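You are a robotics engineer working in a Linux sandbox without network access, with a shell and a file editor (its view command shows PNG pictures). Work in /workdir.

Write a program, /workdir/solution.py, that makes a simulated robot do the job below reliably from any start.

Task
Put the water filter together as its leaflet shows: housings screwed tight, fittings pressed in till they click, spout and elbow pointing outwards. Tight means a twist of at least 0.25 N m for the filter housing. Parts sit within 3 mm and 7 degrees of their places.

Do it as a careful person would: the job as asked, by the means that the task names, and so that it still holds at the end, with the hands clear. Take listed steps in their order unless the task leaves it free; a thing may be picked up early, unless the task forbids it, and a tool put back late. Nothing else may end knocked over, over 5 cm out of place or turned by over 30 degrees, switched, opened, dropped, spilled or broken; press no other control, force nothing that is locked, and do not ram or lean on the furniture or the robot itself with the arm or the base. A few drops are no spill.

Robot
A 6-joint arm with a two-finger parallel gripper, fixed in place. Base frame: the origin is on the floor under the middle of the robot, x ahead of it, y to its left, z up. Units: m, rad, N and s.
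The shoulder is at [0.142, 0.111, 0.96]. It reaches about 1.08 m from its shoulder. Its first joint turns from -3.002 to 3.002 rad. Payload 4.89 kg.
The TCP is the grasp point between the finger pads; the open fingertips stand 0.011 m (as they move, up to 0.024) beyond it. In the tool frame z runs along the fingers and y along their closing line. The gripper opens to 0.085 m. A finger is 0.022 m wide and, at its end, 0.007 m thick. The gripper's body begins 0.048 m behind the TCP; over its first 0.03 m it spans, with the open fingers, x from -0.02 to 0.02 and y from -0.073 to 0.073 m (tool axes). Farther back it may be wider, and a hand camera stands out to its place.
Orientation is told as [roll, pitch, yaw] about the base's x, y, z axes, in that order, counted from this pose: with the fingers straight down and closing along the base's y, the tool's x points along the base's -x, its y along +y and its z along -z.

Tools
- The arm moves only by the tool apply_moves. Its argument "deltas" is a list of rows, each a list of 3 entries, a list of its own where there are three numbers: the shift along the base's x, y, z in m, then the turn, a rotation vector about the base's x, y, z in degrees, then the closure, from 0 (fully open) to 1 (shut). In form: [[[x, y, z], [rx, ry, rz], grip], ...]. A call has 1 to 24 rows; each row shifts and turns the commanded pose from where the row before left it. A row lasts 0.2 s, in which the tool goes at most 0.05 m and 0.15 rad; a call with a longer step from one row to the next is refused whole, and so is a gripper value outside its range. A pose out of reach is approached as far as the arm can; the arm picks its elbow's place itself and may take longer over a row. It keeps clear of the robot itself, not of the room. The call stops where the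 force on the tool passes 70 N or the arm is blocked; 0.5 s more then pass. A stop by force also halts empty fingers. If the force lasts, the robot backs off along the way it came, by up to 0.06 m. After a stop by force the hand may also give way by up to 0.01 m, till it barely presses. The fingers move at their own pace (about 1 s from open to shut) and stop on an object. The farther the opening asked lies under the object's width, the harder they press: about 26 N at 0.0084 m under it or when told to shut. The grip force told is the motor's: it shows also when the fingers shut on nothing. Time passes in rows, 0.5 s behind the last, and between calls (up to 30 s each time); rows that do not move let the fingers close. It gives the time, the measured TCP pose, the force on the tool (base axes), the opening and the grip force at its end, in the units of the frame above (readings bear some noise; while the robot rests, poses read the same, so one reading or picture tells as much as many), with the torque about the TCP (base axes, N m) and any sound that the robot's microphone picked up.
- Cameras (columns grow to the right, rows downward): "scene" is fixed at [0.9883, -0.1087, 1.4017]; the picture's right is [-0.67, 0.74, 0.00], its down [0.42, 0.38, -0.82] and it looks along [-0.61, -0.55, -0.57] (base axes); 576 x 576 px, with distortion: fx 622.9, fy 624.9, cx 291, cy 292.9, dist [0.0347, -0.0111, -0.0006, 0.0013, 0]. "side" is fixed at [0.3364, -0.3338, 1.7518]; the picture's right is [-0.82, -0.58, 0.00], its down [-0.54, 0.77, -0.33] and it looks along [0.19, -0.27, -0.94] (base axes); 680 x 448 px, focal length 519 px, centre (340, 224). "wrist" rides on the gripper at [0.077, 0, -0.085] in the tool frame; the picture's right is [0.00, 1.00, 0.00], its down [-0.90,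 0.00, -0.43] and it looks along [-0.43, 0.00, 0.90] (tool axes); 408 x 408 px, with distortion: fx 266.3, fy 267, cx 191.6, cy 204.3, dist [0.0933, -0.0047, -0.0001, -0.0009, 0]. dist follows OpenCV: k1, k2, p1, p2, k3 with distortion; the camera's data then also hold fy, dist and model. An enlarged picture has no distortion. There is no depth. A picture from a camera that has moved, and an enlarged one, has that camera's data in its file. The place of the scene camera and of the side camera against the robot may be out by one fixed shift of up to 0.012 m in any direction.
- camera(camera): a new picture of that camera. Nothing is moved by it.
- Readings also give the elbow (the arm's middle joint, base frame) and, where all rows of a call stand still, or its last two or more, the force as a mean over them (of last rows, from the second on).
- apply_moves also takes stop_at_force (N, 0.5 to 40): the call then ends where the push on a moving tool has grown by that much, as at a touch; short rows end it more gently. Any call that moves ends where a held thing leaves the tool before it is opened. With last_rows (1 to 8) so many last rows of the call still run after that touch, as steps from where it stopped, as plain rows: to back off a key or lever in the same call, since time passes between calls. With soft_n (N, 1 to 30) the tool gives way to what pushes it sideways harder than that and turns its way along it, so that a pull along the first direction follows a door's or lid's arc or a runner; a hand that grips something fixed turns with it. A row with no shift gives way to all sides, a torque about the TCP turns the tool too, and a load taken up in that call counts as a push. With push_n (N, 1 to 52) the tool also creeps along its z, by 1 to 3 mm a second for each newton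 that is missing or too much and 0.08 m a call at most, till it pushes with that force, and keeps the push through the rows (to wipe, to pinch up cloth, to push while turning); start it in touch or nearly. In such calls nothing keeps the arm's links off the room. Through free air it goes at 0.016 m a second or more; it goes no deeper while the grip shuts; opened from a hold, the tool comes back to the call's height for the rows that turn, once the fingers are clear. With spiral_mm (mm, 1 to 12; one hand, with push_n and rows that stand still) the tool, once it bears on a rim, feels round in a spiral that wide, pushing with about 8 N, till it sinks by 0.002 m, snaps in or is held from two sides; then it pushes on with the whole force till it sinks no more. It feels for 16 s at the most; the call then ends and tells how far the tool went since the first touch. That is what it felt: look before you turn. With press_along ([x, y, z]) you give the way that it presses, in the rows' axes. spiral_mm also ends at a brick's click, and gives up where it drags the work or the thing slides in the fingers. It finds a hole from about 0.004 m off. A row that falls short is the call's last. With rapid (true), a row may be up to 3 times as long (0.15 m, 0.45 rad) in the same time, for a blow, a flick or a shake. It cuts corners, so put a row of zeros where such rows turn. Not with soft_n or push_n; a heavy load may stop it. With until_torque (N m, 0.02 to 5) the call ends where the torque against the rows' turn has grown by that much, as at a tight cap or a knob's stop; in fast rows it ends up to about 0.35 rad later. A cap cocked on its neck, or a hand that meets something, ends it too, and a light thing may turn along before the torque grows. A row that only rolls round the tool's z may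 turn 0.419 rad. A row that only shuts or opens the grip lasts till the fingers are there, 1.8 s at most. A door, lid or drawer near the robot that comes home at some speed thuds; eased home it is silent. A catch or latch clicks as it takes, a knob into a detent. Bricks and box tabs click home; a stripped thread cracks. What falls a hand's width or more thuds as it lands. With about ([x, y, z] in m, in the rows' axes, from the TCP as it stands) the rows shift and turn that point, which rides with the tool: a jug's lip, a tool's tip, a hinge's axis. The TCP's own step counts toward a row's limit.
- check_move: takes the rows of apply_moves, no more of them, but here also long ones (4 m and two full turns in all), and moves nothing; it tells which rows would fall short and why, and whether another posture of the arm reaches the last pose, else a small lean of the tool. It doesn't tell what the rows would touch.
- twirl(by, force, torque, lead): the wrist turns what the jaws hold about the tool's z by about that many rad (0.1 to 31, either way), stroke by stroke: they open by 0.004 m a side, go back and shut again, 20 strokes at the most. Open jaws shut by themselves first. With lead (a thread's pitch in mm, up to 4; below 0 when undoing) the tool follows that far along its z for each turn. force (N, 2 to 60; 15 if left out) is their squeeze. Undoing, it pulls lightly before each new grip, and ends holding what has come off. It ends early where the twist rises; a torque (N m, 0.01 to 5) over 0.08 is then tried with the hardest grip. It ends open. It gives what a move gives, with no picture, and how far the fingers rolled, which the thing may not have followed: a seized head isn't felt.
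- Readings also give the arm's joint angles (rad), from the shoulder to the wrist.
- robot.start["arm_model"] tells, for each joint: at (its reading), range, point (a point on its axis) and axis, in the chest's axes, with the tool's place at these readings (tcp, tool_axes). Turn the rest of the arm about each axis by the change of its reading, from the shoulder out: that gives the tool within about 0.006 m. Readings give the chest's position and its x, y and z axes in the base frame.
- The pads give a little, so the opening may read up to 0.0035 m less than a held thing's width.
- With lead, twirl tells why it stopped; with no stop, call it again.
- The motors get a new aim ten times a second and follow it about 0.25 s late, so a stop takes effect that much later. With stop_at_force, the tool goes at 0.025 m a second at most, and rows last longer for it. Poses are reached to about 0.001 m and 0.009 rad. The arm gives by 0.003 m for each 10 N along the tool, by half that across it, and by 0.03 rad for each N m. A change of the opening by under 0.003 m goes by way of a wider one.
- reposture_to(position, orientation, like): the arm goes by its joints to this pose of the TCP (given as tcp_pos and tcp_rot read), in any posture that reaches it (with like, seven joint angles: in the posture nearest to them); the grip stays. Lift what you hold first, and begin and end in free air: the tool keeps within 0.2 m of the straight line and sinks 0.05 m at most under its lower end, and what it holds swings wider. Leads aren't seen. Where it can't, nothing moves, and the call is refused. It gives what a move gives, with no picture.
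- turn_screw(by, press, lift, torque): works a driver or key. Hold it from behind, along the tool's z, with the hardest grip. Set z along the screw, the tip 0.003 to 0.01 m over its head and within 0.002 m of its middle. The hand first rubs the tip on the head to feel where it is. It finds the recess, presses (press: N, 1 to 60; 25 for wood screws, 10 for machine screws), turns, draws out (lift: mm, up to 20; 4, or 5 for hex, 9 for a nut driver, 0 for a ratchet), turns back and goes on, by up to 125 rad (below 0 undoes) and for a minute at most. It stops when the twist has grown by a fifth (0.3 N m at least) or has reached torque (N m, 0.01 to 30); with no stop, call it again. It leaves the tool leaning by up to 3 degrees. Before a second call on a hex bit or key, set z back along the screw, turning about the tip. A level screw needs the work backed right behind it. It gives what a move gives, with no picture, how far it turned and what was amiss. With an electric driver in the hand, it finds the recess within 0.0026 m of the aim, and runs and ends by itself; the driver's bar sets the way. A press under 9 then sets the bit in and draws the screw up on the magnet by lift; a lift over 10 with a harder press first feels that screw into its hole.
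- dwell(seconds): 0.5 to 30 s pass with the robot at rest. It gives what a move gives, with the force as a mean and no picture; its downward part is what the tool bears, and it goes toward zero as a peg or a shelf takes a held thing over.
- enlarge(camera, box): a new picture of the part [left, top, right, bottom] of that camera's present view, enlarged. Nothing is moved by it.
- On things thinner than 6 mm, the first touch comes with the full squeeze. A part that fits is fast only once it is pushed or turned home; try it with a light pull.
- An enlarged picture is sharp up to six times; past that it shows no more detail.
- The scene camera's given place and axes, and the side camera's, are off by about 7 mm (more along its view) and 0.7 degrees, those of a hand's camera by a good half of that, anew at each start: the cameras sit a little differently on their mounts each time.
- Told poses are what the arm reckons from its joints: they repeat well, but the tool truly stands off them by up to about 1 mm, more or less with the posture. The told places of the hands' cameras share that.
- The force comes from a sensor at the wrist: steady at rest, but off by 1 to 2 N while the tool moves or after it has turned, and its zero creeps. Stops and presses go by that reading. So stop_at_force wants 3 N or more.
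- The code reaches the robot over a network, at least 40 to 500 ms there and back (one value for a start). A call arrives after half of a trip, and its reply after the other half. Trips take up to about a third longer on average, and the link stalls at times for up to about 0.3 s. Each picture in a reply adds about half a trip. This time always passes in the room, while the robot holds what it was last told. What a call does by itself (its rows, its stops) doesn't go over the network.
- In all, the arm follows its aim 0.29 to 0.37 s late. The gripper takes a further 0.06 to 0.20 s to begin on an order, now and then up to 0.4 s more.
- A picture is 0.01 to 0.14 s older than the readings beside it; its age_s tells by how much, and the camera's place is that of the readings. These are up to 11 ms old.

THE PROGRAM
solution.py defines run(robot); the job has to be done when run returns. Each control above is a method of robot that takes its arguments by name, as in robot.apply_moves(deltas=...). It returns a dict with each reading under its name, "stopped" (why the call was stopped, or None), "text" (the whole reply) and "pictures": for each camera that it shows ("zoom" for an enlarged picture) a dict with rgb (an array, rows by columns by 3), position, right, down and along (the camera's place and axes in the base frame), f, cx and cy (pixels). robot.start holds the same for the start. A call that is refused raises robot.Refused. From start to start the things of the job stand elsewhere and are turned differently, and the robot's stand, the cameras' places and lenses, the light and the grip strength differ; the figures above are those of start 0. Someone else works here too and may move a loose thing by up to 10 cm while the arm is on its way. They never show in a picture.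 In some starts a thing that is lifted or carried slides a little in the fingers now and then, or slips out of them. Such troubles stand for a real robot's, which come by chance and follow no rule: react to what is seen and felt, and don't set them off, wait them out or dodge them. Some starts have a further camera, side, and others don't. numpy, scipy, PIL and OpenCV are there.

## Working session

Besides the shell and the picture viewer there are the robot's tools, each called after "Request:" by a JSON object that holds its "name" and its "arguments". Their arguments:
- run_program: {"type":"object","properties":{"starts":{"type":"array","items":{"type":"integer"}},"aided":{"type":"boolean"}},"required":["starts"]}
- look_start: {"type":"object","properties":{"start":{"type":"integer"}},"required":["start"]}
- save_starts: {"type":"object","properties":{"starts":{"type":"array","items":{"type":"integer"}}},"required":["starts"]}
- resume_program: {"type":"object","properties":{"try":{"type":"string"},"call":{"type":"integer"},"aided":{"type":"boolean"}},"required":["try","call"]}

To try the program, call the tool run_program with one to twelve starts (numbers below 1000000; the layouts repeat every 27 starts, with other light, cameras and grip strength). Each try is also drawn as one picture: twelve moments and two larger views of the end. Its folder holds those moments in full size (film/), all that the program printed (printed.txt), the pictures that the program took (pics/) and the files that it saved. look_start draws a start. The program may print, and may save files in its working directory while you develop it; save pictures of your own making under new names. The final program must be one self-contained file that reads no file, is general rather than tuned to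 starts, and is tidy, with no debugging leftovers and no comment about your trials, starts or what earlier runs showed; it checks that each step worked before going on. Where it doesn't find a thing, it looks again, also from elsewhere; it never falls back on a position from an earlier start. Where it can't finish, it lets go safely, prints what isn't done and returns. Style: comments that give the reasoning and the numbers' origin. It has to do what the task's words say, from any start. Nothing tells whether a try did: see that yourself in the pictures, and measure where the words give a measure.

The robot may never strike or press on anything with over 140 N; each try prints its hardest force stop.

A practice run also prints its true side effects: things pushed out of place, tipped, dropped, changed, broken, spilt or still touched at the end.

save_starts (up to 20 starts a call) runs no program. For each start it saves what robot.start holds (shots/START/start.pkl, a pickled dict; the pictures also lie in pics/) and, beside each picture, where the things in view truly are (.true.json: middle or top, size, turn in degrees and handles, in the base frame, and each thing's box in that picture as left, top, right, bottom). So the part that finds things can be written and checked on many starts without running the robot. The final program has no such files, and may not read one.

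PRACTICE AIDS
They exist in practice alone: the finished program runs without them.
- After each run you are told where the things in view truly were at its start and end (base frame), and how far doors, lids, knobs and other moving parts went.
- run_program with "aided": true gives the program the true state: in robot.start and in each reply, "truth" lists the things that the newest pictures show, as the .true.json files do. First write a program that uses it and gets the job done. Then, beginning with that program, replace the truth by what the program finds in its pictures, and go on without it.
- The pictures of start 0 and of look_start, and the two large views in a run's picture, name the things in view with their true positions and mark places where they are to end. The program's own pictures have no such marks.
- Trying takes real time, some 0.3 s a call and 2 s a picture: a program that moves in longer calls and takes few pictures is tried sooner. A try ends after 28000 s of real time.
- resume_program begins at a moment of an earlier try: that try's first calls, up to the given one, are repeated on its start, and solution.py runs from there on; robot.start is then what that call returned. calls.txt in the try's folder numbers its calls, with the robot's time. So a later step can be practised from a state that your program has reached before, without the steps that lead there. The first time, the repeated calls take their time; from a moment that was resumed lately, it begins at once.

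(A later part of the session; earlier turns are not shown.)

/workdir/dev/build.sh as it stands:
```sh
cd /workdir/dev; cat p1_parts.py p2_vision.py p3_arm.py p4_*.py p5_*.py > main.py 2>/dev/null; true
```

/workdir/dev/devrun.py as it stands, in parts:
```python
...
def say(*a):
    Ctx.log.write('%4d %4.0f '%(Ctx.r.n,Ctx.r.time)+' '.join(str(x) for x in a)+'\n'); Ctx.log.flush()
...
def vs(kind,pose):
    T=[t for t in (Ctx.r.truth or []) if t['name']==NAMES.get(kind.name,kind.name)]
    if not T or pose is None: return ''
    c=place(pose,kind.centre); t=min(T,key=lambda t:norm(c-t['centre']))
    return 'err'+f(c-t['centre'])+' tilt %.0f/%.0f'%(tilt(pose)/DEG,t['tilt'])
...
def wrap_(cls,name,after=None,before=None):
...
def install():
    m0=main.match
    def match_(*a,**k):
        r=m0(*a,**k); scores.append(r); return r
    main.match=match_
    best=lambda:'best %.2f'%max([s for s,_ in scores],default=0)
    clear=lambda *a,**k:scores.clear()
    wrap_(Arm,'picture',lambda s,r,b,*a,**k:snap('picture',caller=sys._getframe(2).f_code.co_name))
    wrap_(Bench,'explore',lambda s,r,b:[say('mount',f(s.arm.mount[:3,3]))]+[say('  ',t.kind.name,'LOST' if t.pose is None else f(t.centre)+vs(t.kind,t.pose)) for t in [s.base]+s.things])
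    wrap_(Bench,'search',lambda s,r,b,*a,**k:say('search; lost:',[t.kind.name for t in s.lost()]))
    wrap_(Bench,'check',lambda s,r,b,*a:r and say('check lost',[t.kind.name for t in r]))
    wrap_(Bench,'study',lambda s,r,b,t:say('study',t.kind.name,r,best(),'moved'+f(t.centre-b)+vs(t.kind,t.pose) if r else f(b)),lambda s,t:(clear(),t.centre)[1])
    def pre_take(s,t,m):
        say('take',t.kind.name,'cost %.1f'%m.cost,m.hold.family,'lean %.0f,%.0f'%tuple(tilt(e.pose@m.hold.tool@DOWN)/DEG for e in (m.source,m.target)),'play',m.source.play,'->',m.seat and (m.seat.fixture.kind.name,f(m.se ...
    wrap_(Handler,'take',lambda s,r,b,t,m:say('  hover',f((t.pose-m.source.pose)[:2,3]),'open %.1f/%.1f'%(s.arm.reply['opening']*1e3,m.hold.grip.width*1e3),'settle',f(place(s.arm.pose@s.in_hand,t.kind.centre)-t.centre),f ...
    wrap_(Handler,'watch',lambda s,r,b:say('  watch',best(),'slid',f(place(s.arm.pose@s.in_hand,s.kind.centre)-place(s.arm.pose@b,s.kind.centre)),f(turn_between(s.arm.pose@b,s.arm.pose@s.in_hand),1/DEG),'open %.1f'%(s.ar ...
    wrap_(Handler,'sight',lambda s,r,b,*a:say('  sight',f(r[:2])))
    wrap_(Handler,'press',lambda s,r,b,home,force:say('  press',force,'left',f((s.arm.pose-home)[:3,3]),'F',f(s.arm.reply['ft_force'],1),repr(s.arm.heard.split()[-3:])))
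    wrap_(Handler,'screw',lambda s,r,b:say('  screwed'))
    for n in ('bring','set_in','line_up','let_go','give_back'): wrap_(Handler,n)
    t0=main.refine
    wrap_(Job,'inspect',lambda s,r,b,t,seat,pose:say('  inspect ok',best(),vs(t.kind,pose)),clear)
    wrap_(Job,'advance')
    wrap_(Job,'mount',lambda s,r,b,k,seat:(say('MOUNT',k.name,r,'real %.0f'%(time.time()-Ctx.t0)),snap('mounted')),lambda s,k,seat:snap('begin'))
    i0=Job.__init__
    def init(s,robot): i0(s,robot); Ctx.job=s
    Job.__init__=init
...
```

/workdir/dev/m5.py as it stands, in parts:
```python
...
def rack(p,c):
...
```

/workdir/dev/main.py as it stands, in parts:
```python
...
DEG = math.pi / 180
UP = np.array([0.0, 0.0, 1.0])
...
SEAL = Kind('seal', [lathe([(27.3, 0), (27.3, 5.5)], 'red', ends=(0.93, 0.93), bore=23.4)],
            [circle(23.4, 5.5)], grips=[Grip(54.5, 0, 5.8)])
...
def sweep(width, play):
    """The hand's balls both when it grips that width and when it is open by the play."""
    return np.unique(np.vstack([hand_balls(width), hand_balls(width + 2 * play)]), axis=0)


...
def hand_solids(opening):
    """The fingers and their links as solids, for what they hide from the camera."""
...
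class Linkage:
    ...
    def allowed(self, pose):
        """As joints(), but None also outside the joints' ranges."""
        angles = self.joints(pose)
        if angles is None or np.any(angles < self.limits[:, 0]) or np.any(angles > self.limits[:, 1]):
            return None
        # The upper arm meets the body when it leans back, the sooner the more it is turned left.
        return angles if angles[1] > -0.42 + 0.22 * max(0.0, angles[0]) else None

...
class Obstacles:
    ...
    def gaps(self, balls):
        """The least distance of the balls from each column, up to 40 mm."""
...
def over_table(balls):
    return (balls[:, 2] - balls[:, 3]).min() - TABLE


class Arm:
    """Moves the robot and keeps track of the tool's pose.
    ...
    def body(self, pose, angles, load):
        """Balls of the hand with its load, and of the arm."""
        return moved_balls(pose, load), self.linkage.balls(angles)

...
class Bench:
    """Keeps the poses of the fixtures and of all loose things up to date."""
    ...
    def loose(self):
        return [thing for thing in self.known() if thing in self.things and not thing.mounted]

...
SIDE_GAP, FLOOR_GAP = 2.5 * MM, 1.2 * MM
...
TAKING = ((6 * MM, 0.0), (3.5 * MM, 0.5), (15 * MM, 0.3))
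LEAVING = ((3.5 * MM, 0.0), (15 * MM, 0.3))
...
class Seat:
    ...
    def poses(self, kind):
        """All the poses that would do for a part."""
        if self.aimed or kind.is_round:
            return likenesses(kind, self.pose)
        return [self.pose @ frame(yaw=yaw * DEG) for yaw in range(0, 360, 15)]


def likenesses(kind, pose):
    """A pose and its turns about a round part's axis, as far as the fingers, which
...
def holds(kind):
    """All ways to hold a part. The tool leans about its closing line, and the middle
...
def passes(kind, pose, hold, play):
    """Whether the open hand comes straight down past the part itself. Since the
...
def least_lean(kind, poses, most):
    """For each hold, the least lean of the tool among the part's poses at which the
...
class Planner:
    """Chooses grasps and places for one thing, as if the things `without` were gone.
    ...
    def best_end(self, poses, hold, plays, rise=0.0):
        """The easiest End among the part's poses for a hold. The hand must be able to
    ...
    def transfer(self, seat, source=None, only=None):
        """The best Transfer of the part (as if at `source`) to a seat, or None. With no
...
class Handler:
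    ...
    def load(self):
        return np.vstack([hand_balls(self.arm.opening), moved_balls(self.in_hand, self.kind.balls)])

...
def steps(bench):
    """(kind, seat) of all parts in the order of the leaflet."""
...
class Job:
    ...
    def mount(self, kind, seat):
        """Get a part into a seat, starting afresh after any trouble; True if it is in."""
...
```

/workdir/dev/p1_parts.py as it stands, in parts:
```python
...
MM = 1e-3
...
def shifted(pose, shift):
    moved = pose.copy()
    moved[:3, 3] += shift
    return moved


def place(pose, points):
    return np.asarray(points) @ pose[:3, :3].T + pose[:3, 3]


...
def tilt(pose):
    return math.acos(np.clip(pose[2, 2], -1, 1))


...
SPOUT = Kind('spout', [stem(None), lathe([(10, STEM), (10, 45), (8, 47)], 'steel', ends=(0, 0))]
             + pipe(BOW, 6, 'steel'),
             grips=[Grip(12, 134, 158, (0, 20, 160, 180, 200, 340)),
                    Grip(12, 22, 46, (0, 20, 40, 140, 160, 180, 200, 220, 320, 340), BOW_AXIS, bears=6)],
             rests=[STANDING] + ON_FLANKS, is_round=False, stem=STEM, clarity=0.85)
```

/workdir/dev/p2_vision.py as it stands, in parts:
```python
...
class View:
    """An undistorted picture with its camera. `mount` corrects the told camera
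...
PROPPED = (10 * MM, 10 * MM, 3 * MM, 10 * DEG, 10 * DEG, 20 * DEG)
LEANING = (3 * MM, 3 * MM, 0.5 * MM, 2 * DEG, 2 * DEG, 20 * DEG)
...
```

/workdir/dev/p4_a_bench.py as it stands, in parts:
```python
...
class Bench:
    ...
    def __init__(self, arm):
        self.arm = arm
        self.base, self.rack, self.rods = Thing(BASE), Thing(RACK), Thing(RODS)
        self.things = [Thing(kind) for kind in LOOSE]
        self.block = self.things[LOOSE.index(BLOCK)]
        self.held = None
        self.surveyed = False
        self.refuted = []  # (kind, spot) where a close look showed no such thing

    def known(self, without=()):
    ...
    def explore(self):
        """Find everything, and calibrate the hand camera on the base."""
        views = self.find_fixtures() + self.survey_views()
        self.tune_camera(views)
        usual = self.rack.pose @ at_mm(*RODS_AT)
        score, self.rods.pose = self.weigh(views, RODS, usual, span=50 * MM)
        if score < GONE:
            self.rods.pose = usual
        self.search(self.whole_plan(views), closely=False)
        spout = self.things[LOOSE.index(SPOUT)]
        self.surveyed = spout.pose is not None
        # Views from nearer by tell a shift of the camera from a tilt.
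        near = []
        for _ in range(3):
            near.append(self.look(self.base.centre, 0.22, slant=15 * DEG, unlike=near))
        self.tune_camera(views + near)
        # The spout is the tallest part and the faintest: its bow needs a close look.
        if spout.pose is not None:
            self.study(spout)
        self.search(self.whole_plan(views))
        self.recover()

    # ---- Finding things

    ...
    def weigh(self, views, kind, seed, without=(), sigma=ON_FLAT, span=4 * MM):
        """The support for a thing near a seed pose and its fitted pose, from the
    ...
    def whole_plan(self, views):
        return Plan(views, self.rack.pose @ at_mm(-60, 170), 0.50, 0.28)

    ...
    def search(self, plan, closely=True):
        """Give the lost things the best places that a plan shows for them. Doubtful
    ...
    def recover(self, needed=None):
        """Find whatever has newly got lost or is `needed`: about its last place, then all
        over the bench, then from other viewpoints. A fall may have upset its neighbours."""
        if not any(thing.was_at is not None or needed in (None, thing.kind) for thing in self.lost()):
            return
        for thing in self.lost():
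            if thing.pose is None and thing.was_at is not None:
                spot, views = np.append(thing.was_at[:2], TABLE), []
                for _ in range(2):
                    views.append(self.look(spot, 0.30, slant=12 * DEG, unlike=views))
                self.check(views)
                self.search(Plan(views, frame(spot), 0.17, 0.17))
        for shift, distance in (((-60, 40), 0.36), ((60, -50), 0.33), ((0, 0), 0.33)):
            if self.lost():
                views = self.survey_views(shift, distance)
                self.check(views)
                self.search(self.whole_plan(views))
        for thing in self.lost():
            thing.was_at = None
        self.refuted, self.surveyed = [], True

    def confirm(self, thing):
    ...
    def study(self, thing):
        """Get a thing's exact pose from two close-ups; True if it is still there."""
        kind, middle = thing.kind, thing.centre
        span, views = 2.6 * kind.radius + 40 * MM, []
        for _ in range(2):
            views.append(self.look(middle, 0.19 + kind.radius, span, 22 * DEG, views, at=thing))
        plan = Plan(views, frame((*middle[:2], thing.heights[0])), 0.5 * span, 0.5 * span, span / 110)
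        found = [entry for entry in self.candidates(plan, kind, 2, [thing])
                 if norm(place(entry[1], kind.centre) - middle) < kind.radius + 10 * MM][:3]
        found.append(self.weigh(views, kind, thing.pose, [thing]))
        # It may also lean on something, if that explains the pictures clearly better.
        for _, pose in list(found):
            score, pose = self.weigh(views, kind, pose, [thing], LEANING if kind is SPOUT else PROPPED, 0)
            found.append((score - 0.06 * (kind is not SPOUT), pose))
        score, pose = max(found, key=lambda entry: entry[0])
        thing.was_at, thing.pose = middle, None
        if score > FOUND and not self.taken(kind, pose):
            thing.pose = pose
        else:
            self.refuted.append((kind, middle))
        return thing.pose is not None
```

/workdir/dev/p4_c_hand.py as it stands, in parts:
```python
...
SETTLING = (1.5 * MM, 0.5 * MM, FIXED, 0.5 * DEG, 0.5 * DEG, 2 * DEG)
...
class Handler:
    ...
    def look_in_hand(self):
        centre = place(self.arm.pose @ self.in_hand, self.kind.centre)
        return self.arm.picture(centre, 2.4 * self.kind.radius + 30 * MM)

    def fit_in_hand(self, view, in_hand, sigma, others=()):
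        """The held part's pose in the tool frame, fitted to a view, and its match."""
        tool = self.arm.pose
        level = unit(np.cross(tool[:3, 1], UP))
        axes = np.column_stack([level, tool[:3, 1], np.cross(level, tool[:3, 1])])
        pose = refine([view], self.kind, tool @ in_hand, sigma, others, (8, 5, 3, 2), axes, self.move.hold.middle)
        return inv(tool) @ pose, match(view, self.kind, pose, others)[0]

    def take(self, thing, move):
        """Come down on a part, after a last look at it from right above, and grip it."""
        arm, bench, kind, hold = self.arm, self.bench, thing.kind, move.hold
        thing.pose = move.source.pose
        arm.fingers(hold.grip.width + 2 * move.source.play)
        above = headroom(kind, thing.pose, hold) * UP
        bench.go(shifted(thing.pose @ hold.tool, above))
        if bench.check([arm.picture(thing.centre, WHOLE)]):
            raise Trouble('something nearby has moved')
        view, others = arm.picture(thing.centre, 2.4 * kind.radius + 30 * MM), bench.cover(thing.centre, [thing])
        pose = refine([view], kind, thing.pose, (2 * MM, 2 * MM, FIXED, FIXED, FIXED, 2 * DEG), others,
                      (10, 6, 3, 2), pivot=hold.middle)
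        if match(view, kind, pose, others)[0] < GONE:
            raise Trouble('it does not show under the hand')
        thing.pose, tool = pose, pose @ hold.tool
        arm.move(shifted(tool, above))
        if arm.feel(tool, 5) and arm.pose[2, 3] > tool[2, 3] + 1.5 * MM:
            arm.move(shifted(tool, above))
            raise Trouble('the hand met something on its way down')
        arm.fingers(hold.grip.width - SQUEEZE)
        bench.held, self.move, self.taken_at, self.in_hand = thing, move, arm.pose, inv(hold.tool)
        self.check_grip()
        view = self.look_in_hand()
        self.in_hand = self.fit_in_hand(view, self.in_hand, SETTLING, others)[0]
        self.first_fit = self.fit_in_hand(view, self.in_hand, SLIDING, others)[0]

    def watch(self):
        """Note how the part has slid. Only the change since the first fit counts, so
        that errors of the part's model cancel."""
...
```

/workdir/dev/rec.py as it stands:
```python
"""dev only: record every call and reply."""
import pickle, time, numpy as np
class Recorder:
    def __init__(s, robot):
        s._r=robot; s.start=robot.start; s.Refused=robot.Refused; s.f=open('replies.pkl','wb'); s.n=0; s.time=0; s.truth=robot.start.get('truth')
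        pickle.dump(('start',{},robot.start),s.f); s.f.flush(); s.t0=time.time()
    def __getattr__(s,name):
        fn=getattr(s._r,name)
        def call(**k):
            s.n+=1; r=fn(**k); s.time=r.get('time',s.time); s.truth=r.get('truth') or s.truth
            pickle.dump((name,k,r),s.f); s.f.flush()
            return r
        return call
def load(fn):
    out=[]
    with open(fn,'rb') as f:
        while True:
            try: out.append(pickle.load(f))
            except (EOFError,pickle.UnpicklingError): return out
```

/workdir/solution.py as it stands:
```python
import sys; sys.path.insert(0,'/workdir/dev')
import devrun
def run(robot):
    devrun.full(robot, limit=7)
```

```bash
cd /workdir; cat runs/013_start0/log.txt; head -45 runs/013_start2/log.txt | cut -c1-170
```

```text
  42   54 search; lost: []
  62  105 study spout True best 0.85 moved[0.2 -0.2 -0.4]
  62  105 search; lost: []
  62  105 mount [0.5 -0.7 1.4]
  62  105    filter base [460.7 -661.1 771.0]err[-1.3 -0.1 0.0] tilt 0/0
  62  105    housing [203.2 -643.6 808.5]err[-0.8 0.4 -0.5] tilt 0/0
  62  105    housing [224.4 -728.3 808.5]err[-1.6 -0.3 -0.5] tilt 0/0
  62  105    housing [134.6 -508.4 808.5]err[-0.4 -0.4 -0.5] tilt 0/0
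  62  105    sediment cartridge [625.3 -461.3 789.0]err[-0.7 -0.3 -0.0] tilt 0/0
  62  105    carbon cartridge [672.8 -726.1 789.0]err[-1.2 -0.1 -0.0] tilt 0/0
  62  105    mineral cartridge [731.7 -546.9 789.0]err[-1.3 0.1 -0.0] tilt 0/0
  62  105    spout block [612.0 -821.7 755.0]
  62  105    spout [577.4 -828.5 847.8]
  62  105    pressure meter [263.1 -559.9 759.5]err[-0.9 0.1 -0.5] tilt 0/0
  62  105    valve [444.4 -551.1 757.0]
  62  105    flush stopper [286.5 -811.5 756.0]err[-0.5 0.5 -0.0] tilt 0/0
  62  105    inlet elbow [637.1 -594.0 749.4]err[-1.9 1.0 0.4] tilt 90/90
  62  105    bung [485.1 -821.4 749.5]err[0.1 -0.4 0.5] tilt 180/62
  62  105    bung [536.9 -523.9 749.5]err[-1.1 0.1 0.5] tilt 0/0
  62  105    bung [296.0 -646.0 749.5]err[-1.0 -0.0 0.5] tilt 0/0
  62  105    seal [214.8 -824.6 742.8]err[-1.2 0.4 -0.2] tilt 0/0
  62  105    seal [437.7 -829.2 742.7]err[-1.3 -0.2 -0.3] tilt 0/0
  62  105    seal [349.0 -811.4 742.7]err[-1.0 0.6 -0.3] tilt 0/0
  66  116 study seal True best 0.94 moved[0.5 -0.3 0.0]err[-0.6 0.3 -0.2] tilt 0/0
  66  116 take seal cost 1.6 (0, 0, 0, np.float64(0.0)) lean 0,0 play 0.006 -> ('filter base', '[-88.0 27.0 28.0]')
  74  130   hover [0.1 0.3] open 54.7/54.5 settle [0.1 0.0 0.1] [-0.4 0.2 -0.4] scores 0.94 0.94 err[-1.4 -0.4 -1.2] tilt 0/1
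  77  136   watch best 0.87 slid [-0.0 0.0 0.0] [-0.0 0.1 0.4] open 54.7 err[-0.8 -0.6 -0.5] tilt 0/0
  78  136   sight [0.2 -0.1]
  80  143   press 4 left [-0.1 0.6 0.1] F [0.2 -0.8 0.2] []
  84  151   sight [-0.2 -0.0]
  84  151   inspect ok best 0.89 err[-0.8 0.0 -0.2] tilt 0/0
  84  151 MOUNT seal True real 156
  89  164 study seal True best 0.93 moved[0.5 -0.0 0.0]err[-0.7 0.4 -0.2] tilt 0/0
  89  164 take seal cost 1.7 (0, 0, 0, np.float64(0.0)) lean 0,0 play 0.006 -> ('filter base', '[0.0 27.0 28.0]')
  97  178   hover [0.0 0.2] open 54.4/54.5 settle [-0.0 -0.5 -0.1] [-0.2 -0.7 -0.1] scores 0.93 0.92 err[-0.8 0.0 -1.4] tilt 1/1
 100  185   watch best 0.86 slid [-0.1 0.1 0.2] [0.4 0.1 0.4] open 54.0 err[-0.5 -0.6 -0.4] tilt 0/1
 101  185   sight [0.3 0.1]
 103  193   press 4 left [0.6 -0.1 -0.2] F [-0.4 -0.3 0.3] []
 107  200   sight [0.1 -0.2]
 107  200   inspect ok best 0.92 err[-0.9 -0.1 -0.2] tilt 0/0
 107  200 MOUNT seal True real 196
 111  209 study seal True best 0.94 moved[0.5 0.1 0.0]err[-0.8 -0.1 -0.2] tilt 0/0
 111  209 take seal cost 2.0 (0, 0, 0, np.float64(0.0)) lean 0,0 play 0.006 -> ('filter base', '[88.0 27.0 28.0]')
 119  223   hover [0.3 -0.1] open 54.7/54.5 settle [-0.2 -0.5 -0.1] [-0.3 1.0 -0.4] scores 0.91 0.88 err[-0.7 -0.7 -1.3] tilt 1/1
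 122  230   watch best 0.88 slid [-0.1 0.1 0.2] [0.2 0.3 0.4] open 54.7 err[-0.6 0.0 -1.8] tilt 1/1
 123  230   sight [0.1 -0.2]
 125  238   press 4 left [0.4 0.6 -0.2] F [0.2 -0.3 0.2] []
 129  244   sight [0.1 -0.3]
 129  244   inspect ok best 0.93 err[-0.9 -0.2 -0.2] tilt 0/0
 129  244 MOUNT seal True real 229
 133  254 study sediment cartridge True best 0.85 moved[0.2 -0.1 -1.3]err[-0.5 -0.4 -1.3] tilt 0/0
 133  254 take sediment cartridge cost 0.0 (0, 0, 0, np.float64(0.0)) lean 0,0 play 0.006 -> ('filter base', '[-88.0 27.0 47.8]')
 141  270   hover [-0.1 0.4] open 38.2/38.0 settle [0.2 -0.6 -0.4] [0.1 -0.1 0.1] scores 0.87 0.84 err[-0.4 -0.6 -1.7] tilt 0/0
 144  276   watch best 0.87 slid [-0.1 -0.1 0.0] [-0.1 0.1 0.5] open 38.2 err[-0.7 -0.6 -1.8] tilt 0/0
 145  276   sight [0.3 0.1]
 147  283   press 6 left [0.1 -0.3 -1.7] F [0.1 -0.5 0.6] []
 151  289   sight [-0.2 0.1]
 151  289   inspect ok best 0.79 err[-0.8 0.0 -0.2] tilt 0/0
 151  289 MOUNT sediment cartridge True real 262
 155  299 study carbon cartridge True best 0.85 moved[0.0 -0.2 -1.4]err[-1.1 -0.3 -1.4] tilt 0/0
 155  299 take carbon cartridge cost 0.3 (0, 0, -15, np.float64(0.0)) lean 15,15 play 0.006 -> ('filter base', '[0.0 27.0 47.8]')
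 164  315   hover [0.1 -0.2] open 36.0/38.0 settle [0.2 -0.0 -0.4] [0.2 0.1 -0.1] scores 0.83 0.75 err[-0.8 -0.5 -1.8] tilt 0/0
 167  320   watch best 0.83 slid [0.1 -0.1 -0.1] [0.0 -0.0 0.7] open 36.0 err[-0.8 0.1 -1.0] tilt 0/0
 168  320   sight [0.1 0.3]
 170  327   press 6 left [1.1 -0.3 -1.3] F [0.3 -0.1 0.3] []
 174  333   sight [0.2 -0.0]
 174  333   inspect ok best 0.85 err[-0.9 -0.1 -0.2] tilt 0/0
 174  333 MOUNT carbon cartridge True real 299
 179  346 study mineral cartridge True best 0.89 moved[0.1 -0.2 -1.2]err[-1.1 -0.1 -1.2] tilt 0/0
 179  346 take mineral cartridge cost 0.0 (0, 0, 0, np.float64(0.0)) lean 0,0 play 0.006 -> ('filter base', '[88.0 27.0 47.8]')
 187  363   hover [0.1 0.1] open 37.4/38.0 settle [0.1 -0.6 -1.1] [0.1 0.3 0.1] scores 0.90 0.80 err[-1.0 -0.6 -2.3] tilt 0/0
 190  368   watch best 0.86 slid [-0.1 0.0 0.0] [-0.0 -0.0 0.2] open 37.4 err[-0.1 -0.5 -2.4] tilt 0/0
 191  368   sight [0.2 -0.2]
 193  375   press 6 left [0.5 0.0 -2.0] F [0.2 -0.2 -0.6] []
 197  381   sight [-0.4 0.2]
 197  381   inspect ok best 0.85 err[-0.9 -0.2 -0.2] tilt 0/0
 197  381 MOUNT mineral cartridge True real 334
 202  398 study bung True best 0.96 moved[0.1 -0.2 -0.9]err[-1.0 -0.1 -0.4] tilt 2/0
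 202  398 take bung cost 1.5 (0, 0, 0, np.float64(0.0095)) lean 2,0 play 0.006 -> ('sediment cartridge', '[0.0 0.0 89.0]')
 210  414   hover [0.1 -0.3] open 21.6/21.8 settle [0.6 0.4 0.5] [-0.1 -0.3 -0.0] scores 0.91 0.88 err[-0.3 -0.0 -1.0] tilt 1/1
 213  420   watch best 0.91 slid [0.0 0.0 -0.0] [1.1 0.3 -0.1] open 21.6 err[-0.6 -0.3 -0.4] tilt 1/1
 214  420   sight [-0.5 0.6]
 216  426   press 8 left [0.4 -0.2 -1.6] F [-0.1 0.4 0.5] []
 220  433   sight [-0.4 0.7]
 220  433   inspect ok best 0.98 err[0.2 0.0 0.3] tilt 0/0
 220  433 MOUNT bung True real 372
  41   35 search; lost: ['spout']
  62   88 study spout True best 0.66 moved[-1.2 -3.2 -0.8]
  62   88 search; lost: []
  62   88 mount [0.8 0.2 1.4]
  62   88    filter base [444.7 -649.0 771.0]err[-0.3 1.0 0.0] tilt 0/0
  62   88    housing [170.8 -688.8 808.5]err[-0.2 1.2 -0.5] tilt 0/0
  62   88    housing [218.6 -584.4 808.5]err[-0.4 1.6 -0.5] tilt 0/0
  62   88    housing [199.9 -484.2 808.5]err[-0.1 0.8 -0.5] tilt 0/0
  62   88    sediment cartridge [629.3 -715.1 789.0]err[-0.7 0.9 -0.0] tilt 0/0
  62   88    carbon cartridge [684.6 -548.0 789.0]err[-0.4 1.0 -0.0] tilt 0/0
  62   88    mineral cartridge [697.5 -467.2 789.0]err[-0.5 0.8 -0.0] tilt 0/0
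  62   88    spout block [682.5 -819.3 755.0]
  62   88    spout [646.8 -815.0 848.3]
  62   88    pressure meter [301.5 -764.6 759.5]err[-0.5 1.4 -0.5] tilt 0/0
  62   88    valve [541.9 -538.0 757.0]
  62   88    flush stopper [603.7 -460.5 762.8]err[-0.3 1.5 -0.2] tilt 0/4
  62   88    inlet elbow [240.5 -731.0 749.4]err[-2.5 1.0 0.4] tilt 90/90
  62   88    bung [490.7 -552.2 749.5]err[-0.3 0.8 0.5] tilt 0/0
  62   88    bung [404.6 -434.9 749.5]err[-0.4 1.1 0.5] tilt 0/0
  62   88    bung [720.7 -688.8 749.5]err[-0.3 1.2 0.5] tilt 0/0
  62   88    seal [505.0 -830.4 742.8]err[-0.0 0.6 -0.2] tilt 0/0
  62   88    seal [401.9 -793.7 742.8]err[-0.1 1.3 -0.2] tilt 0/0
  62   88    seal [251.0 -832.2 742.7]err[-0.0 0.8 -0.3] tilt 0/0
  66   98 study seal True best 0.90 moved[0.2 0.1 1.0]err[0.2 0.7 0.7] tilt 0/0
  66   98 TROUBLE in advance found no way to take it
  70  105 study seal True best 0.90 moved[0.0 -0.1 -0.0]err[0.2 0.6 0.7] tilt 0/0
  70  105 TROUBLE in advance found no way to take it
  74  112 study seal True best 0.90 moved[-0.1 0.1 -0.0]err[0.1 0.7 0.7] tilt 0/0
  74  112 TROUBLE in advance found no way to take it
  78  120 study seal True best 0.87 moved[0.1 -0.1 -0.0]err[0.2 0.6 0.7] tilt 0/0
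  78  120 TROUBLE in advance found no way to take it
  82  127 study seal True best 0.89 moved[0.2 -0.3 -1.0]err[0.4 0.3 -0.2] tilt 0/0
  82  127 TROUBLE in advance found no way to take it
  86  134 study seal True best 0.89 moved[-0.0 0.4 0.7]err[0.4 0.6 0.4] tilt 0/0
  86  134 TROUBLE in advance found no way to take it
  90  142 study seal True best 0.87 moved[-0.2 -0.3 0.0]err[0.2 0.3 0.4] tilt 0/0
  90  142 TROUBLE in advance found no way to take it
  94  149 study seal True best 0.90 moved[0.1 0.1 0.0]err[0.3 0.4 0.4] tilt 0/0
  94  149 TROUBLE in advance found no way to take it
  98  156 study seal True best 0.91 moved[0.0 0.1 0.0]err[0.4 0.6 0.4] tilt 0/0
  98  156 TROUBLE in advance found no way to take it
 102  164 study seal True best 0.90 moved[0.1 -0.0 -0.0]err[0.4 0.6 0.4] tilt 0/0
 102  164 TROUBLE in advance found no way to take it
 106  171 study seal True best 0.91 moved[-0.2 0.0 0.0]err[0.2 0.6 0.4] tilt 0/0
 106  171 TROUBLE in advance found no way to take it
```

```bash
cd /workdir/dev; cat >> tools.py <<'E'
def bench_at(run,call=None,tag=None):
    S=[s for s in load(f'/workdir/runs/{run}/states.pkl') if (call is None or s['n']<=call) and (tag is None or s['tag']==tag)][-1]
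    with open(f'/workdir/runs/{run}/replies.pkl','rb') as f: first=pickle.load(f)[2]
    class R: start=first
    b=Bench(Arm(R())); b.surveyed=True; al=[b.base,b.rack,b.rods]+b.things
    for t,p,m in zip(al,S['poses'],S['mounted']): t.pose,t.mounted=p,m
    if S['held'] is not None: b.held=al[S['held']]
    b.arm.mount,b.arm.gains,b.arm.pose=S['mount'],S['gains'],S['pose']; b.arm.reply=dict(first,opening=S['opening']); b.S=S
    return b
def view_at(run,call,cache={}):
    if run not in cache: cache[run]=(load(f'/workdir/runs/{run}/replies.pkl'),load(f'/workdir/runs/{run}/states.pkl'))
    L,SS=cache[run]; S=[s for s in SS if s['n']==call and s['tag']=='picture'][0]
    v=View(L[call][2]['pictures']['zoom'],S['mount'],S['gains']); v.hand=[(s,S['pose']) for s in hand_solids(S['opening'])]; v.S=S; v.truth=L[call][2].get('truth')
    return v
E
cat > t_why.py <<'E'
from t_plan import *
def why(P,t,poses,most,head,play=.0035):
    kind=t.kind; b=P.bench; ob=P.obstacles; L=least_lean(kind,poses,most); res={}
    fam={}
    for h,l in zip(holds(kind),L):
        if np.isfinite(l): fam.setdefault(h.family,[]).append(h)
    for f,hs in fam.items():
        h=min(hs,key=lambda h:h.cost); c=res.setdefault(f[:3],Counter())
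        for p in poses:
            tool=p@h.tool; a=P.arm.linkage.allowed(tool)
            if a is None: c['reach']+=1; continue
            if P.arm.linkage.allowed(shifted(tool,head*UP)) is None: c['head']+=1; continue
            hand,arm=P.arm.body(tool,a,sweep(h.grip.width,play))
            if over_table(hand)<FLOOR_GAP-1e-4: c['table']+=1; continue
            if over_table(arm)<0: c['armtable']+=1; continue
            hand[:,2]+=SIDE_GAP-FLOOR_GAP+1e-4
            g1,g2=ob.gaps(hand),ob.gaps(arm); g=np.minimum(g1,g2); i=np.argmin(g)
            if g[i]<SIDE_GAP: c[('arm-' if g2[i]<g1[i] else '')+(ob.owners[i].kind.name.split()[-1] if ob.owners[i] else 'furn')]+=1; continue
            c['OK' if passes(kind,p,h,play) else 'itself']+=1
    out={}
    for f,c in res.items(): out.setdefault((f[:2],'OK' if 'OK' in c else '/'.join(sorted(c))),[]).append(f[2])
    return '; '.join('%d,%d %s %s'%(*k[0],k[1],sorted(v) if len(v)<3 else '%d..%d'%(min(v),max(v))) for k,v in sorted(out.items()))
if __name__=='__main__':
    b=bench_at(sys.argv[1],int(sys.argv[2])); kind,seat=list(steps(b))[sum(t.mounted for t in b.things)]
    for t in b.loose():
        if t.kind is kind:
            P=Planner(b,t); print('dist %.3f'%norm((t.centre-P.arm.linkage.shoulder)[:2]),'tilt %.1f'%(tilt(t.pose)/DEG),'rack',np.round(place(inv(b.rack.pose),t.centre)*1e3,1))
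            print(' pick',why(P,t,likenesses(kind,t.pose),62*DEG,.03))
    print(' put',why(P,t,seat.poses(kind),78*DEG,seat.stations[0]))
E
python3 t_why.py 013_start2 66; grep -v "^ *[0-9]* *[0-9]*    [a-z]" ../runs/013_start1/log.txt | grep -v "sight\|MOUNT\|search" | cut -c1-150 | tail -22;  grep -v "^ *[0-9]* *[0-9]*    [a-z]" ../runs/013_start6/log.txt | grep "hover\|press\|TROU\|inspect"| cut -c1-150
```

```text
dist 0.942 tilt 0.3 rack [-60.4 341.5   3.7]
 pick 0,0 OK -38..45; 0,0 arm-base/arm-housing/armtable/furn/reach [60]; 0,0 arm-base/arm-housing/base/cartridge/furn/reach [53]; 0,0 arm-housing/base/cartridge/furn/reach [-45]; 0,0 reach [0]; 0,0 reach/table [-60, -53]
dist 0.864 tilt 0.0 rack [ 42.9 304.9   2.7]
 pick 0,0 OK -45..53; 0,0 arm-base/arm-furn/arm-housing/armtable/base/reach [60]; 0,0 reach/table [-60, -53]
dist 0.854 tilt 0.0 rack [193.8 343.4   2.7]
 pick 0,0 OK -30..30; 0,0 arm-furn/arm-housing/armtable/furn/meter/reach [60]; 0,0 arm-furn/arm-housing/furn/reach -45..45; 0,0 arm-furn/arm-housing/meter/reach [53]; 0,0 reach/table [-60, -53]
 put 0,0 OK -60..60; 0,0 armtable/base/reach [75]; 0,0 reach/table [-75]
 142  301   hover [-0.0 -0.1] open 38.1/38.0 settle [0.5 -0.1 -1.1] [-0.4 0.1 -0.8] scores 0.81 0.70 err[0.8 -0.1 -2.4] tilt 0/0
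 145  307   watch best 0.85 slid [-0.1 -0.0 -0.0] [0.1 0.0 -1.3] open 38.1 err[0.7 -0.5 -2.9] tilt 0/0
 148  316   press 6 left [-0.2 0.5 -2.3] F [0.3 -0.5 -0.1] []
 152  322   inspect ok best 0.88 err[0.4 0.1 -0.2] tilt 0/0
 157  336 study carbon cartridge True best 0.85 moved[0.1 0.2 -0.0]err[-0.6 -0.4 -0.0] tilt 0/0
 157  336 take carbon cartridge cost 0.0 (0, 0, 0, np.float64(0.0)) lean 0,0 play 0.006 -> ('filter base', '[0.0 27.0 47.8]')
 165  354   hover [-0.5 -0.8] open 37.6/38.0 settle [0.7 0.3 -1.3] [0.2 -0.2 0.2] scores 0.74 0.80 err[-0.3 -0.8 -1.3] tilt 0/0
 168  361   watch best 0.83 slid [0.0 0.0 -0.2] [-0.1 0.1 -0.3] open 37.6 err[-0.0 0.1 -1.4] tilt 0/0
 171  370   press 6 left [0.2 0.6 -1.4] F [-0.4 -0.1 0.4] []
 175  376   inspect ok best 0.86 err[0.1 -0.9 -0.2] tilt 0/0
 180  389 study mineral cartridge True best 0.89 moved[0.1 0.2 -0.8]err[-0.4 -0.5 -0.8] tilt 0/0
 180  389 take mineral cartridge cost 0.0 (0, 0, 0, np.float64(0.0)) lean 0,0 play 0.006 -> ('filter base', '[88.0 27.0 47.8]')
 188  407   hover [-0.1 -0.3] open 36.5/38.0 settle [-0.1 0.5 -0.3] [0.0 -0.1 -0.2] scores 0.89 0.81 err[0.4 -0.3 -1.1] tilt 0/0
 191  415   watch best 0.86 slid [0.1 -0.0 -0.2] [-0.1 0.0 -0.3] open 36.5 err[-0.0 -0.5 -1.5] tilt 0/0
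 194  423   press 6 left [0.1 0.5 -1.4] F [0.2 0.1 0.3] []
 198  429   inspect ok best 0.85 err[-0.3 -0.9 -0.2] tilt 0/0
 203  445 study bung True best 0.95 moved[0.4 0.4 0.5]err[-0.1 -0.2 1.0] tilt 1/0
 203  445 take bung cost 0.9 (0, 0, 0, np.float64(0.0)) lean 1,0 play 0.006 -> ('sediment cartridge', '[0.0 0.0 89.0]')
 211  460   hover [-0.3 -0.5] open 22.1/21.8 settle [-0.3 -0.2 0.0] [-0.3 0.1 -0.4] scores 0.94 0.82 err[-0.7 -0.8 1.0] tilt 0/0
 214  466   watch best 0.86 slid [0.4 0.1 -0.6] [0.2 -0.4 -1.2] open 22.1 err[-0.4 0.1 0.3] tilt 1/0
 217  474   press 8 left [-0.3 0.2 -1.0] F [-0.1 0.2 0.9] []
 221  480   inspect ok best 0.96 err[0.4 0.1 0.3] tilt 0/0
  73  144   hover [-0.3 0.3] open 54.7/54.5 settle [0.6 -0.4 -0.5] [-1.0 -0.2 -0.4] scores 0.93 0.88 err[0.9 0.3 -1.8] tilt 1/0
  79  160   press 4 left [0.1 -1.3 -0.6] F [0.4 0.3 0.5] []
  83  168   inspect ok best 0.91 err[0.5 0.7 -0.2] tilt 0/0
  95  192   hover [-0.5 0.3] open 54.7/54.5 settle [-0.2 0.0 0.5] [-0.0 -0.0 -0.2] scores 0.92 0.95 err[-0.0 1.4 0.3] tilt 0/0
 101  207   press 4 left [-0.2 -0.0 0.4] F [-0.7 -0.1 0.1] []
 105  214   inspect ok best 0.94 err[0.5 1.0 -0.2] tilt 0/0
 119  247   hover [0.2 0.1] open 54.4/54.5 settle [-0.2 -0.1 -0.2] [-0.8 0.4 0.2] scores 0.91 0.89 err[0.2 0.3 -1.5] tilt 1/1
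 125  262   press 4 left [-0.0 -0.5 0.1] F [-0.6 0.0 0.7] []
 129  271   inspect ok best 0.92 err[0.5 0.2 -0.2] tilt 0/0
 141  298   hover [-0.6 1.0] open 37.6/38.0 settle [0.4 -0.2 -0.8] [-0.6 -0.3 0.1] scores 0.83 0.77 err[0.3 1.5 -0.8] tilt 1/0
 147  312   press 6 left [-0.3 -0.8 -0.4] F [0.9 0.1 0.4] []
 151  319   inspect ok best 0.76 err[0.5 0.7 -0.2] tilt 0/0
 164  349   hover [-0.4 -0.1] open 37.6/38.0 settle [0.4 0.5 -0.1] [-0.7 -0.4 -0.3] scores 0.63 0.70 err[0.1 0.9 -0.1] tilt 1/0
 170  365   press 6 left [-0.8 -0.8 0.3] F [0.2 -1.0 0.6] []
 174  371   inspect ok best 0.84 err[0.5 1.0 -0.2] tilt 0/0
 187  406   hover [-0.6 0.2] open 36.8/38.0 settle [-0.1 -0.2 -0.8] [0.0 -0.1 -0.4] scores 0.90 0.84 err[-0.2 0.5 -1.3] tilt 0/0
 193  422   press 6 left [-0.3 -0.2 -1.4] F [-0.3 0.5 0.3] []
 197  428   inspect ok best 0.82 err[0.5 0.2 -0.2] tilt 0/0
 209  459   hover [-0.1 0.9] open 21.6/21.8 settle [0.0 0.5 0.3] [0.1 0.3 0.2] scores 0.96 0.70 err[0.4 1.8 0.4] tilt 0/0
 215  473   press 8 left [0.3 -0.2 -0.7] F [-0.4 0.7 0.7] []
 219  479   inspect ok best 0.95 err[0.5 0.7 0.3] tilt 0/0
```

```bash
cd /workdir/dev; cat > /tmp/d.py <<'E'
import sys; sys.path.insert(0,'/workdir/dev')
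from tools import *
b=bench_at('013_start2',66); kind,seat=list(steps(b))[0]
for t in b.loose():
    if t.kind is kind:
        P=Planner(b,t); m=P.transfer(seat); print(m and m.cost, len(P.ends), sum(e.cost<1e9 for e in P.ends.values()))
P=Planner(b,b.things[-3])
for k,(h,l) in enumerate(zip(holds(SEAL),least_lean(SEAL,seat.poses(SEAL),1.3))):
    if np.isfinite(l) and h.family[2] in (0,15): print(h.family,round(h.cost,2),P.best_end(seat.poses(SEAL),h,LEAVING,seat.stations[0]).cost,P.best_end(likenesses(SEAL,P.thing.pose),h,TAKING).cost)
print(seat.pose, b.base.pose)
E
python3 /tmp/d.py
```

```text
2.3845332989159544 45 31
1.6330951678201382 52 52
1.6341884942829463 52 52
(0, 0, 0, np.float64(0.0)) 0.75 1.0624665180710304 inf
(0, 0, 0, np.float64(0.0)) 0.49 1.1428233063650426 inf
(0, 0, 0, np.float64(-0.004)) 0.87 1.0584667480735566 inf
(0, 0, 0, np.float64(-0.004)) 0.61 1.138823536367569 inf
(0, 0, 0, np.float64(0.004)) 0.87 1.0584537896835067 inf
(0, 0, 0, np.float64(0.004)) 0.61 1.1388105779775188 inf
(0, 0, 0, np.float64(-0.007)) 0.96 1.0584744159299626 inf
(0, 0, 0, np.float64(-0.007)) 0.7 1.1388312042239748 inf
(0, 0, 0, np.float64(0.007)) 0.96 1.0584462738235088 inf
(0, 0, 0, np.float64(0.007)) 0.7 1.138803062117521 inf
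(0, 0, 0, np.float64(-0.0095)) 1.03 1.058477195886414 inf
(0, 0, 0, np.float64(-0.0095)) 0.78 1.1388339841804263 inf
(0, 0, 0, np.float64(0.0095)) 1.03 1.0584436838842848 inf
(0, 0, 0, np.float64(0.0095)) 0.78 1.138800472178297 inf
(0, 0, 15, np.float64(-0.0095)) 1.03 1.2584945507129672 0.25847041970749657
[[-9.99999872e-01 -5.06150943e-04  4.34869004e-11  5.32730261e-01]
 [ 5.06150943e-04 -9.99999872e-01 -8.20784722e-12 -6.76061887e-01]
 [ 4.34910492e-11 -8.18583523e-12  1.00000000e+00  7.68000001e-01]
 [ 0.00000000e+00  0.00000000e+00  0.00000000e+00  1.00000000e+00]] [[-9.99999872e-01 -5.06150943e-04  4.34869004e-11  4.44743939e-01]
 [ 5.06150943e-04 -9.99999872e-01 -8.20784722e-12 -6.49017349e-01]
 [ 4.34910492e-11 -8.18583523e-12  1.00000000e+00  7.40000001e-01]
 [ 0.00000000e+00  0.00000000e+00  0.00000000e+00  1.00000000e+00]]
```

```bash
cd /workdir/dev; python3 - <<'E'
p='p4_a_bench.py'; s=open(p).read()
s=s.replace('''        self.search(self.whole_plan(views))
        self.recover()
''','''        self.search(self.whole_plan(views))
        self.recover()
        self.surveyed = True
''').replace("        self.refuted, self.surveyed = [], True\n","        self.refuted = []\n")
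s=s.replace('''        for _, pose in list(found):
            score, pose = self.weigh(views, kind, pose, [thing], LEANING if kind is SPOUT else PROPPED, 0)
            found.append((score - 0.06 * (kind is not SPOUT), pose))
''','''        for _, flat in list(found):
            score, pose = self.weigh(views, kind, flat, [thing], LEANING if kind is SPOUT else PROPPED, 0)
            if kind is SPOUT:
                found.append((score, pose))
            elif np.abs(place(pose, kind.points) - place(flat, kind.points))[:, 2].max() > 2.5 * MM:
                found.append((score - 0.06, pose))
''')
open(p,'w').write(s)
p='p4_c_hand.py'; s=open(p).read()
s=s.replace('''        view = self.look_in_hand()
        self.in_hand = self.fit_in_hand(view, self.in_hand, SETTLING, others)[0]
''','''        view = self.look_in_hand()
        # The fingers centre the part on their closing line; otherwise it stays where it was.
        in_hand = inv(arm.pose) @ thing.pose
        in_hand[1, 3] -= place(in_hand, hold.middle)[1]
        self.in_hand = self.fit_in_hand(view, in_hand, SETTLING, others)[0]
''')
open(p,'w').write(s)
p='devrun.py'; s=open(p).read()
s=s.replace("m.hold.family,","'%d,%d,%d,%.0f'%(*m.hold.family[:3],m.hold.family[3]*1e3),")
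s=s.replace("""    wrap_(Bench,'explore',lambda s,r,b:[say('mount',f(s.arm.mount[:3,3]))]+[say('  ',t.kind.name,'LOST' if t.pose is None else f(t.centre)+vs(t.kind,t.pose)) for t in [s.base]+s.things])""",
"""    wrap_(Bench,'explore',lambda s,r,b:[say('mount',f(s.arm.mount[:3,3]))]+[say('INIT',t.kind.name,'LOST' if t.pose is None else f(t.centre)+vs(t.kind,t.pose)) for t in [s.base]+s.things])""")
s=s.replace("    for n in ('bring'","""    wrap_(Arm,'take',lambda s,r,b,reply:'strokes' in reply and say('  twirl',reply.get('fingers rolled'),reply['strokes'],r,'z %.1f'%(reply['tcp_pos'][2]*1e3-b*1e3),reply.get('heard','')),lambda s,reply:s.pose[2,3])
    for n in ('bring'""")
open(p,'w').write(s)
E
sh build.sh; sed -i 's/, limit=7//' ../solution.py; python3 -c "import devrun; devrun.install()"
```

```text
(no output)
```

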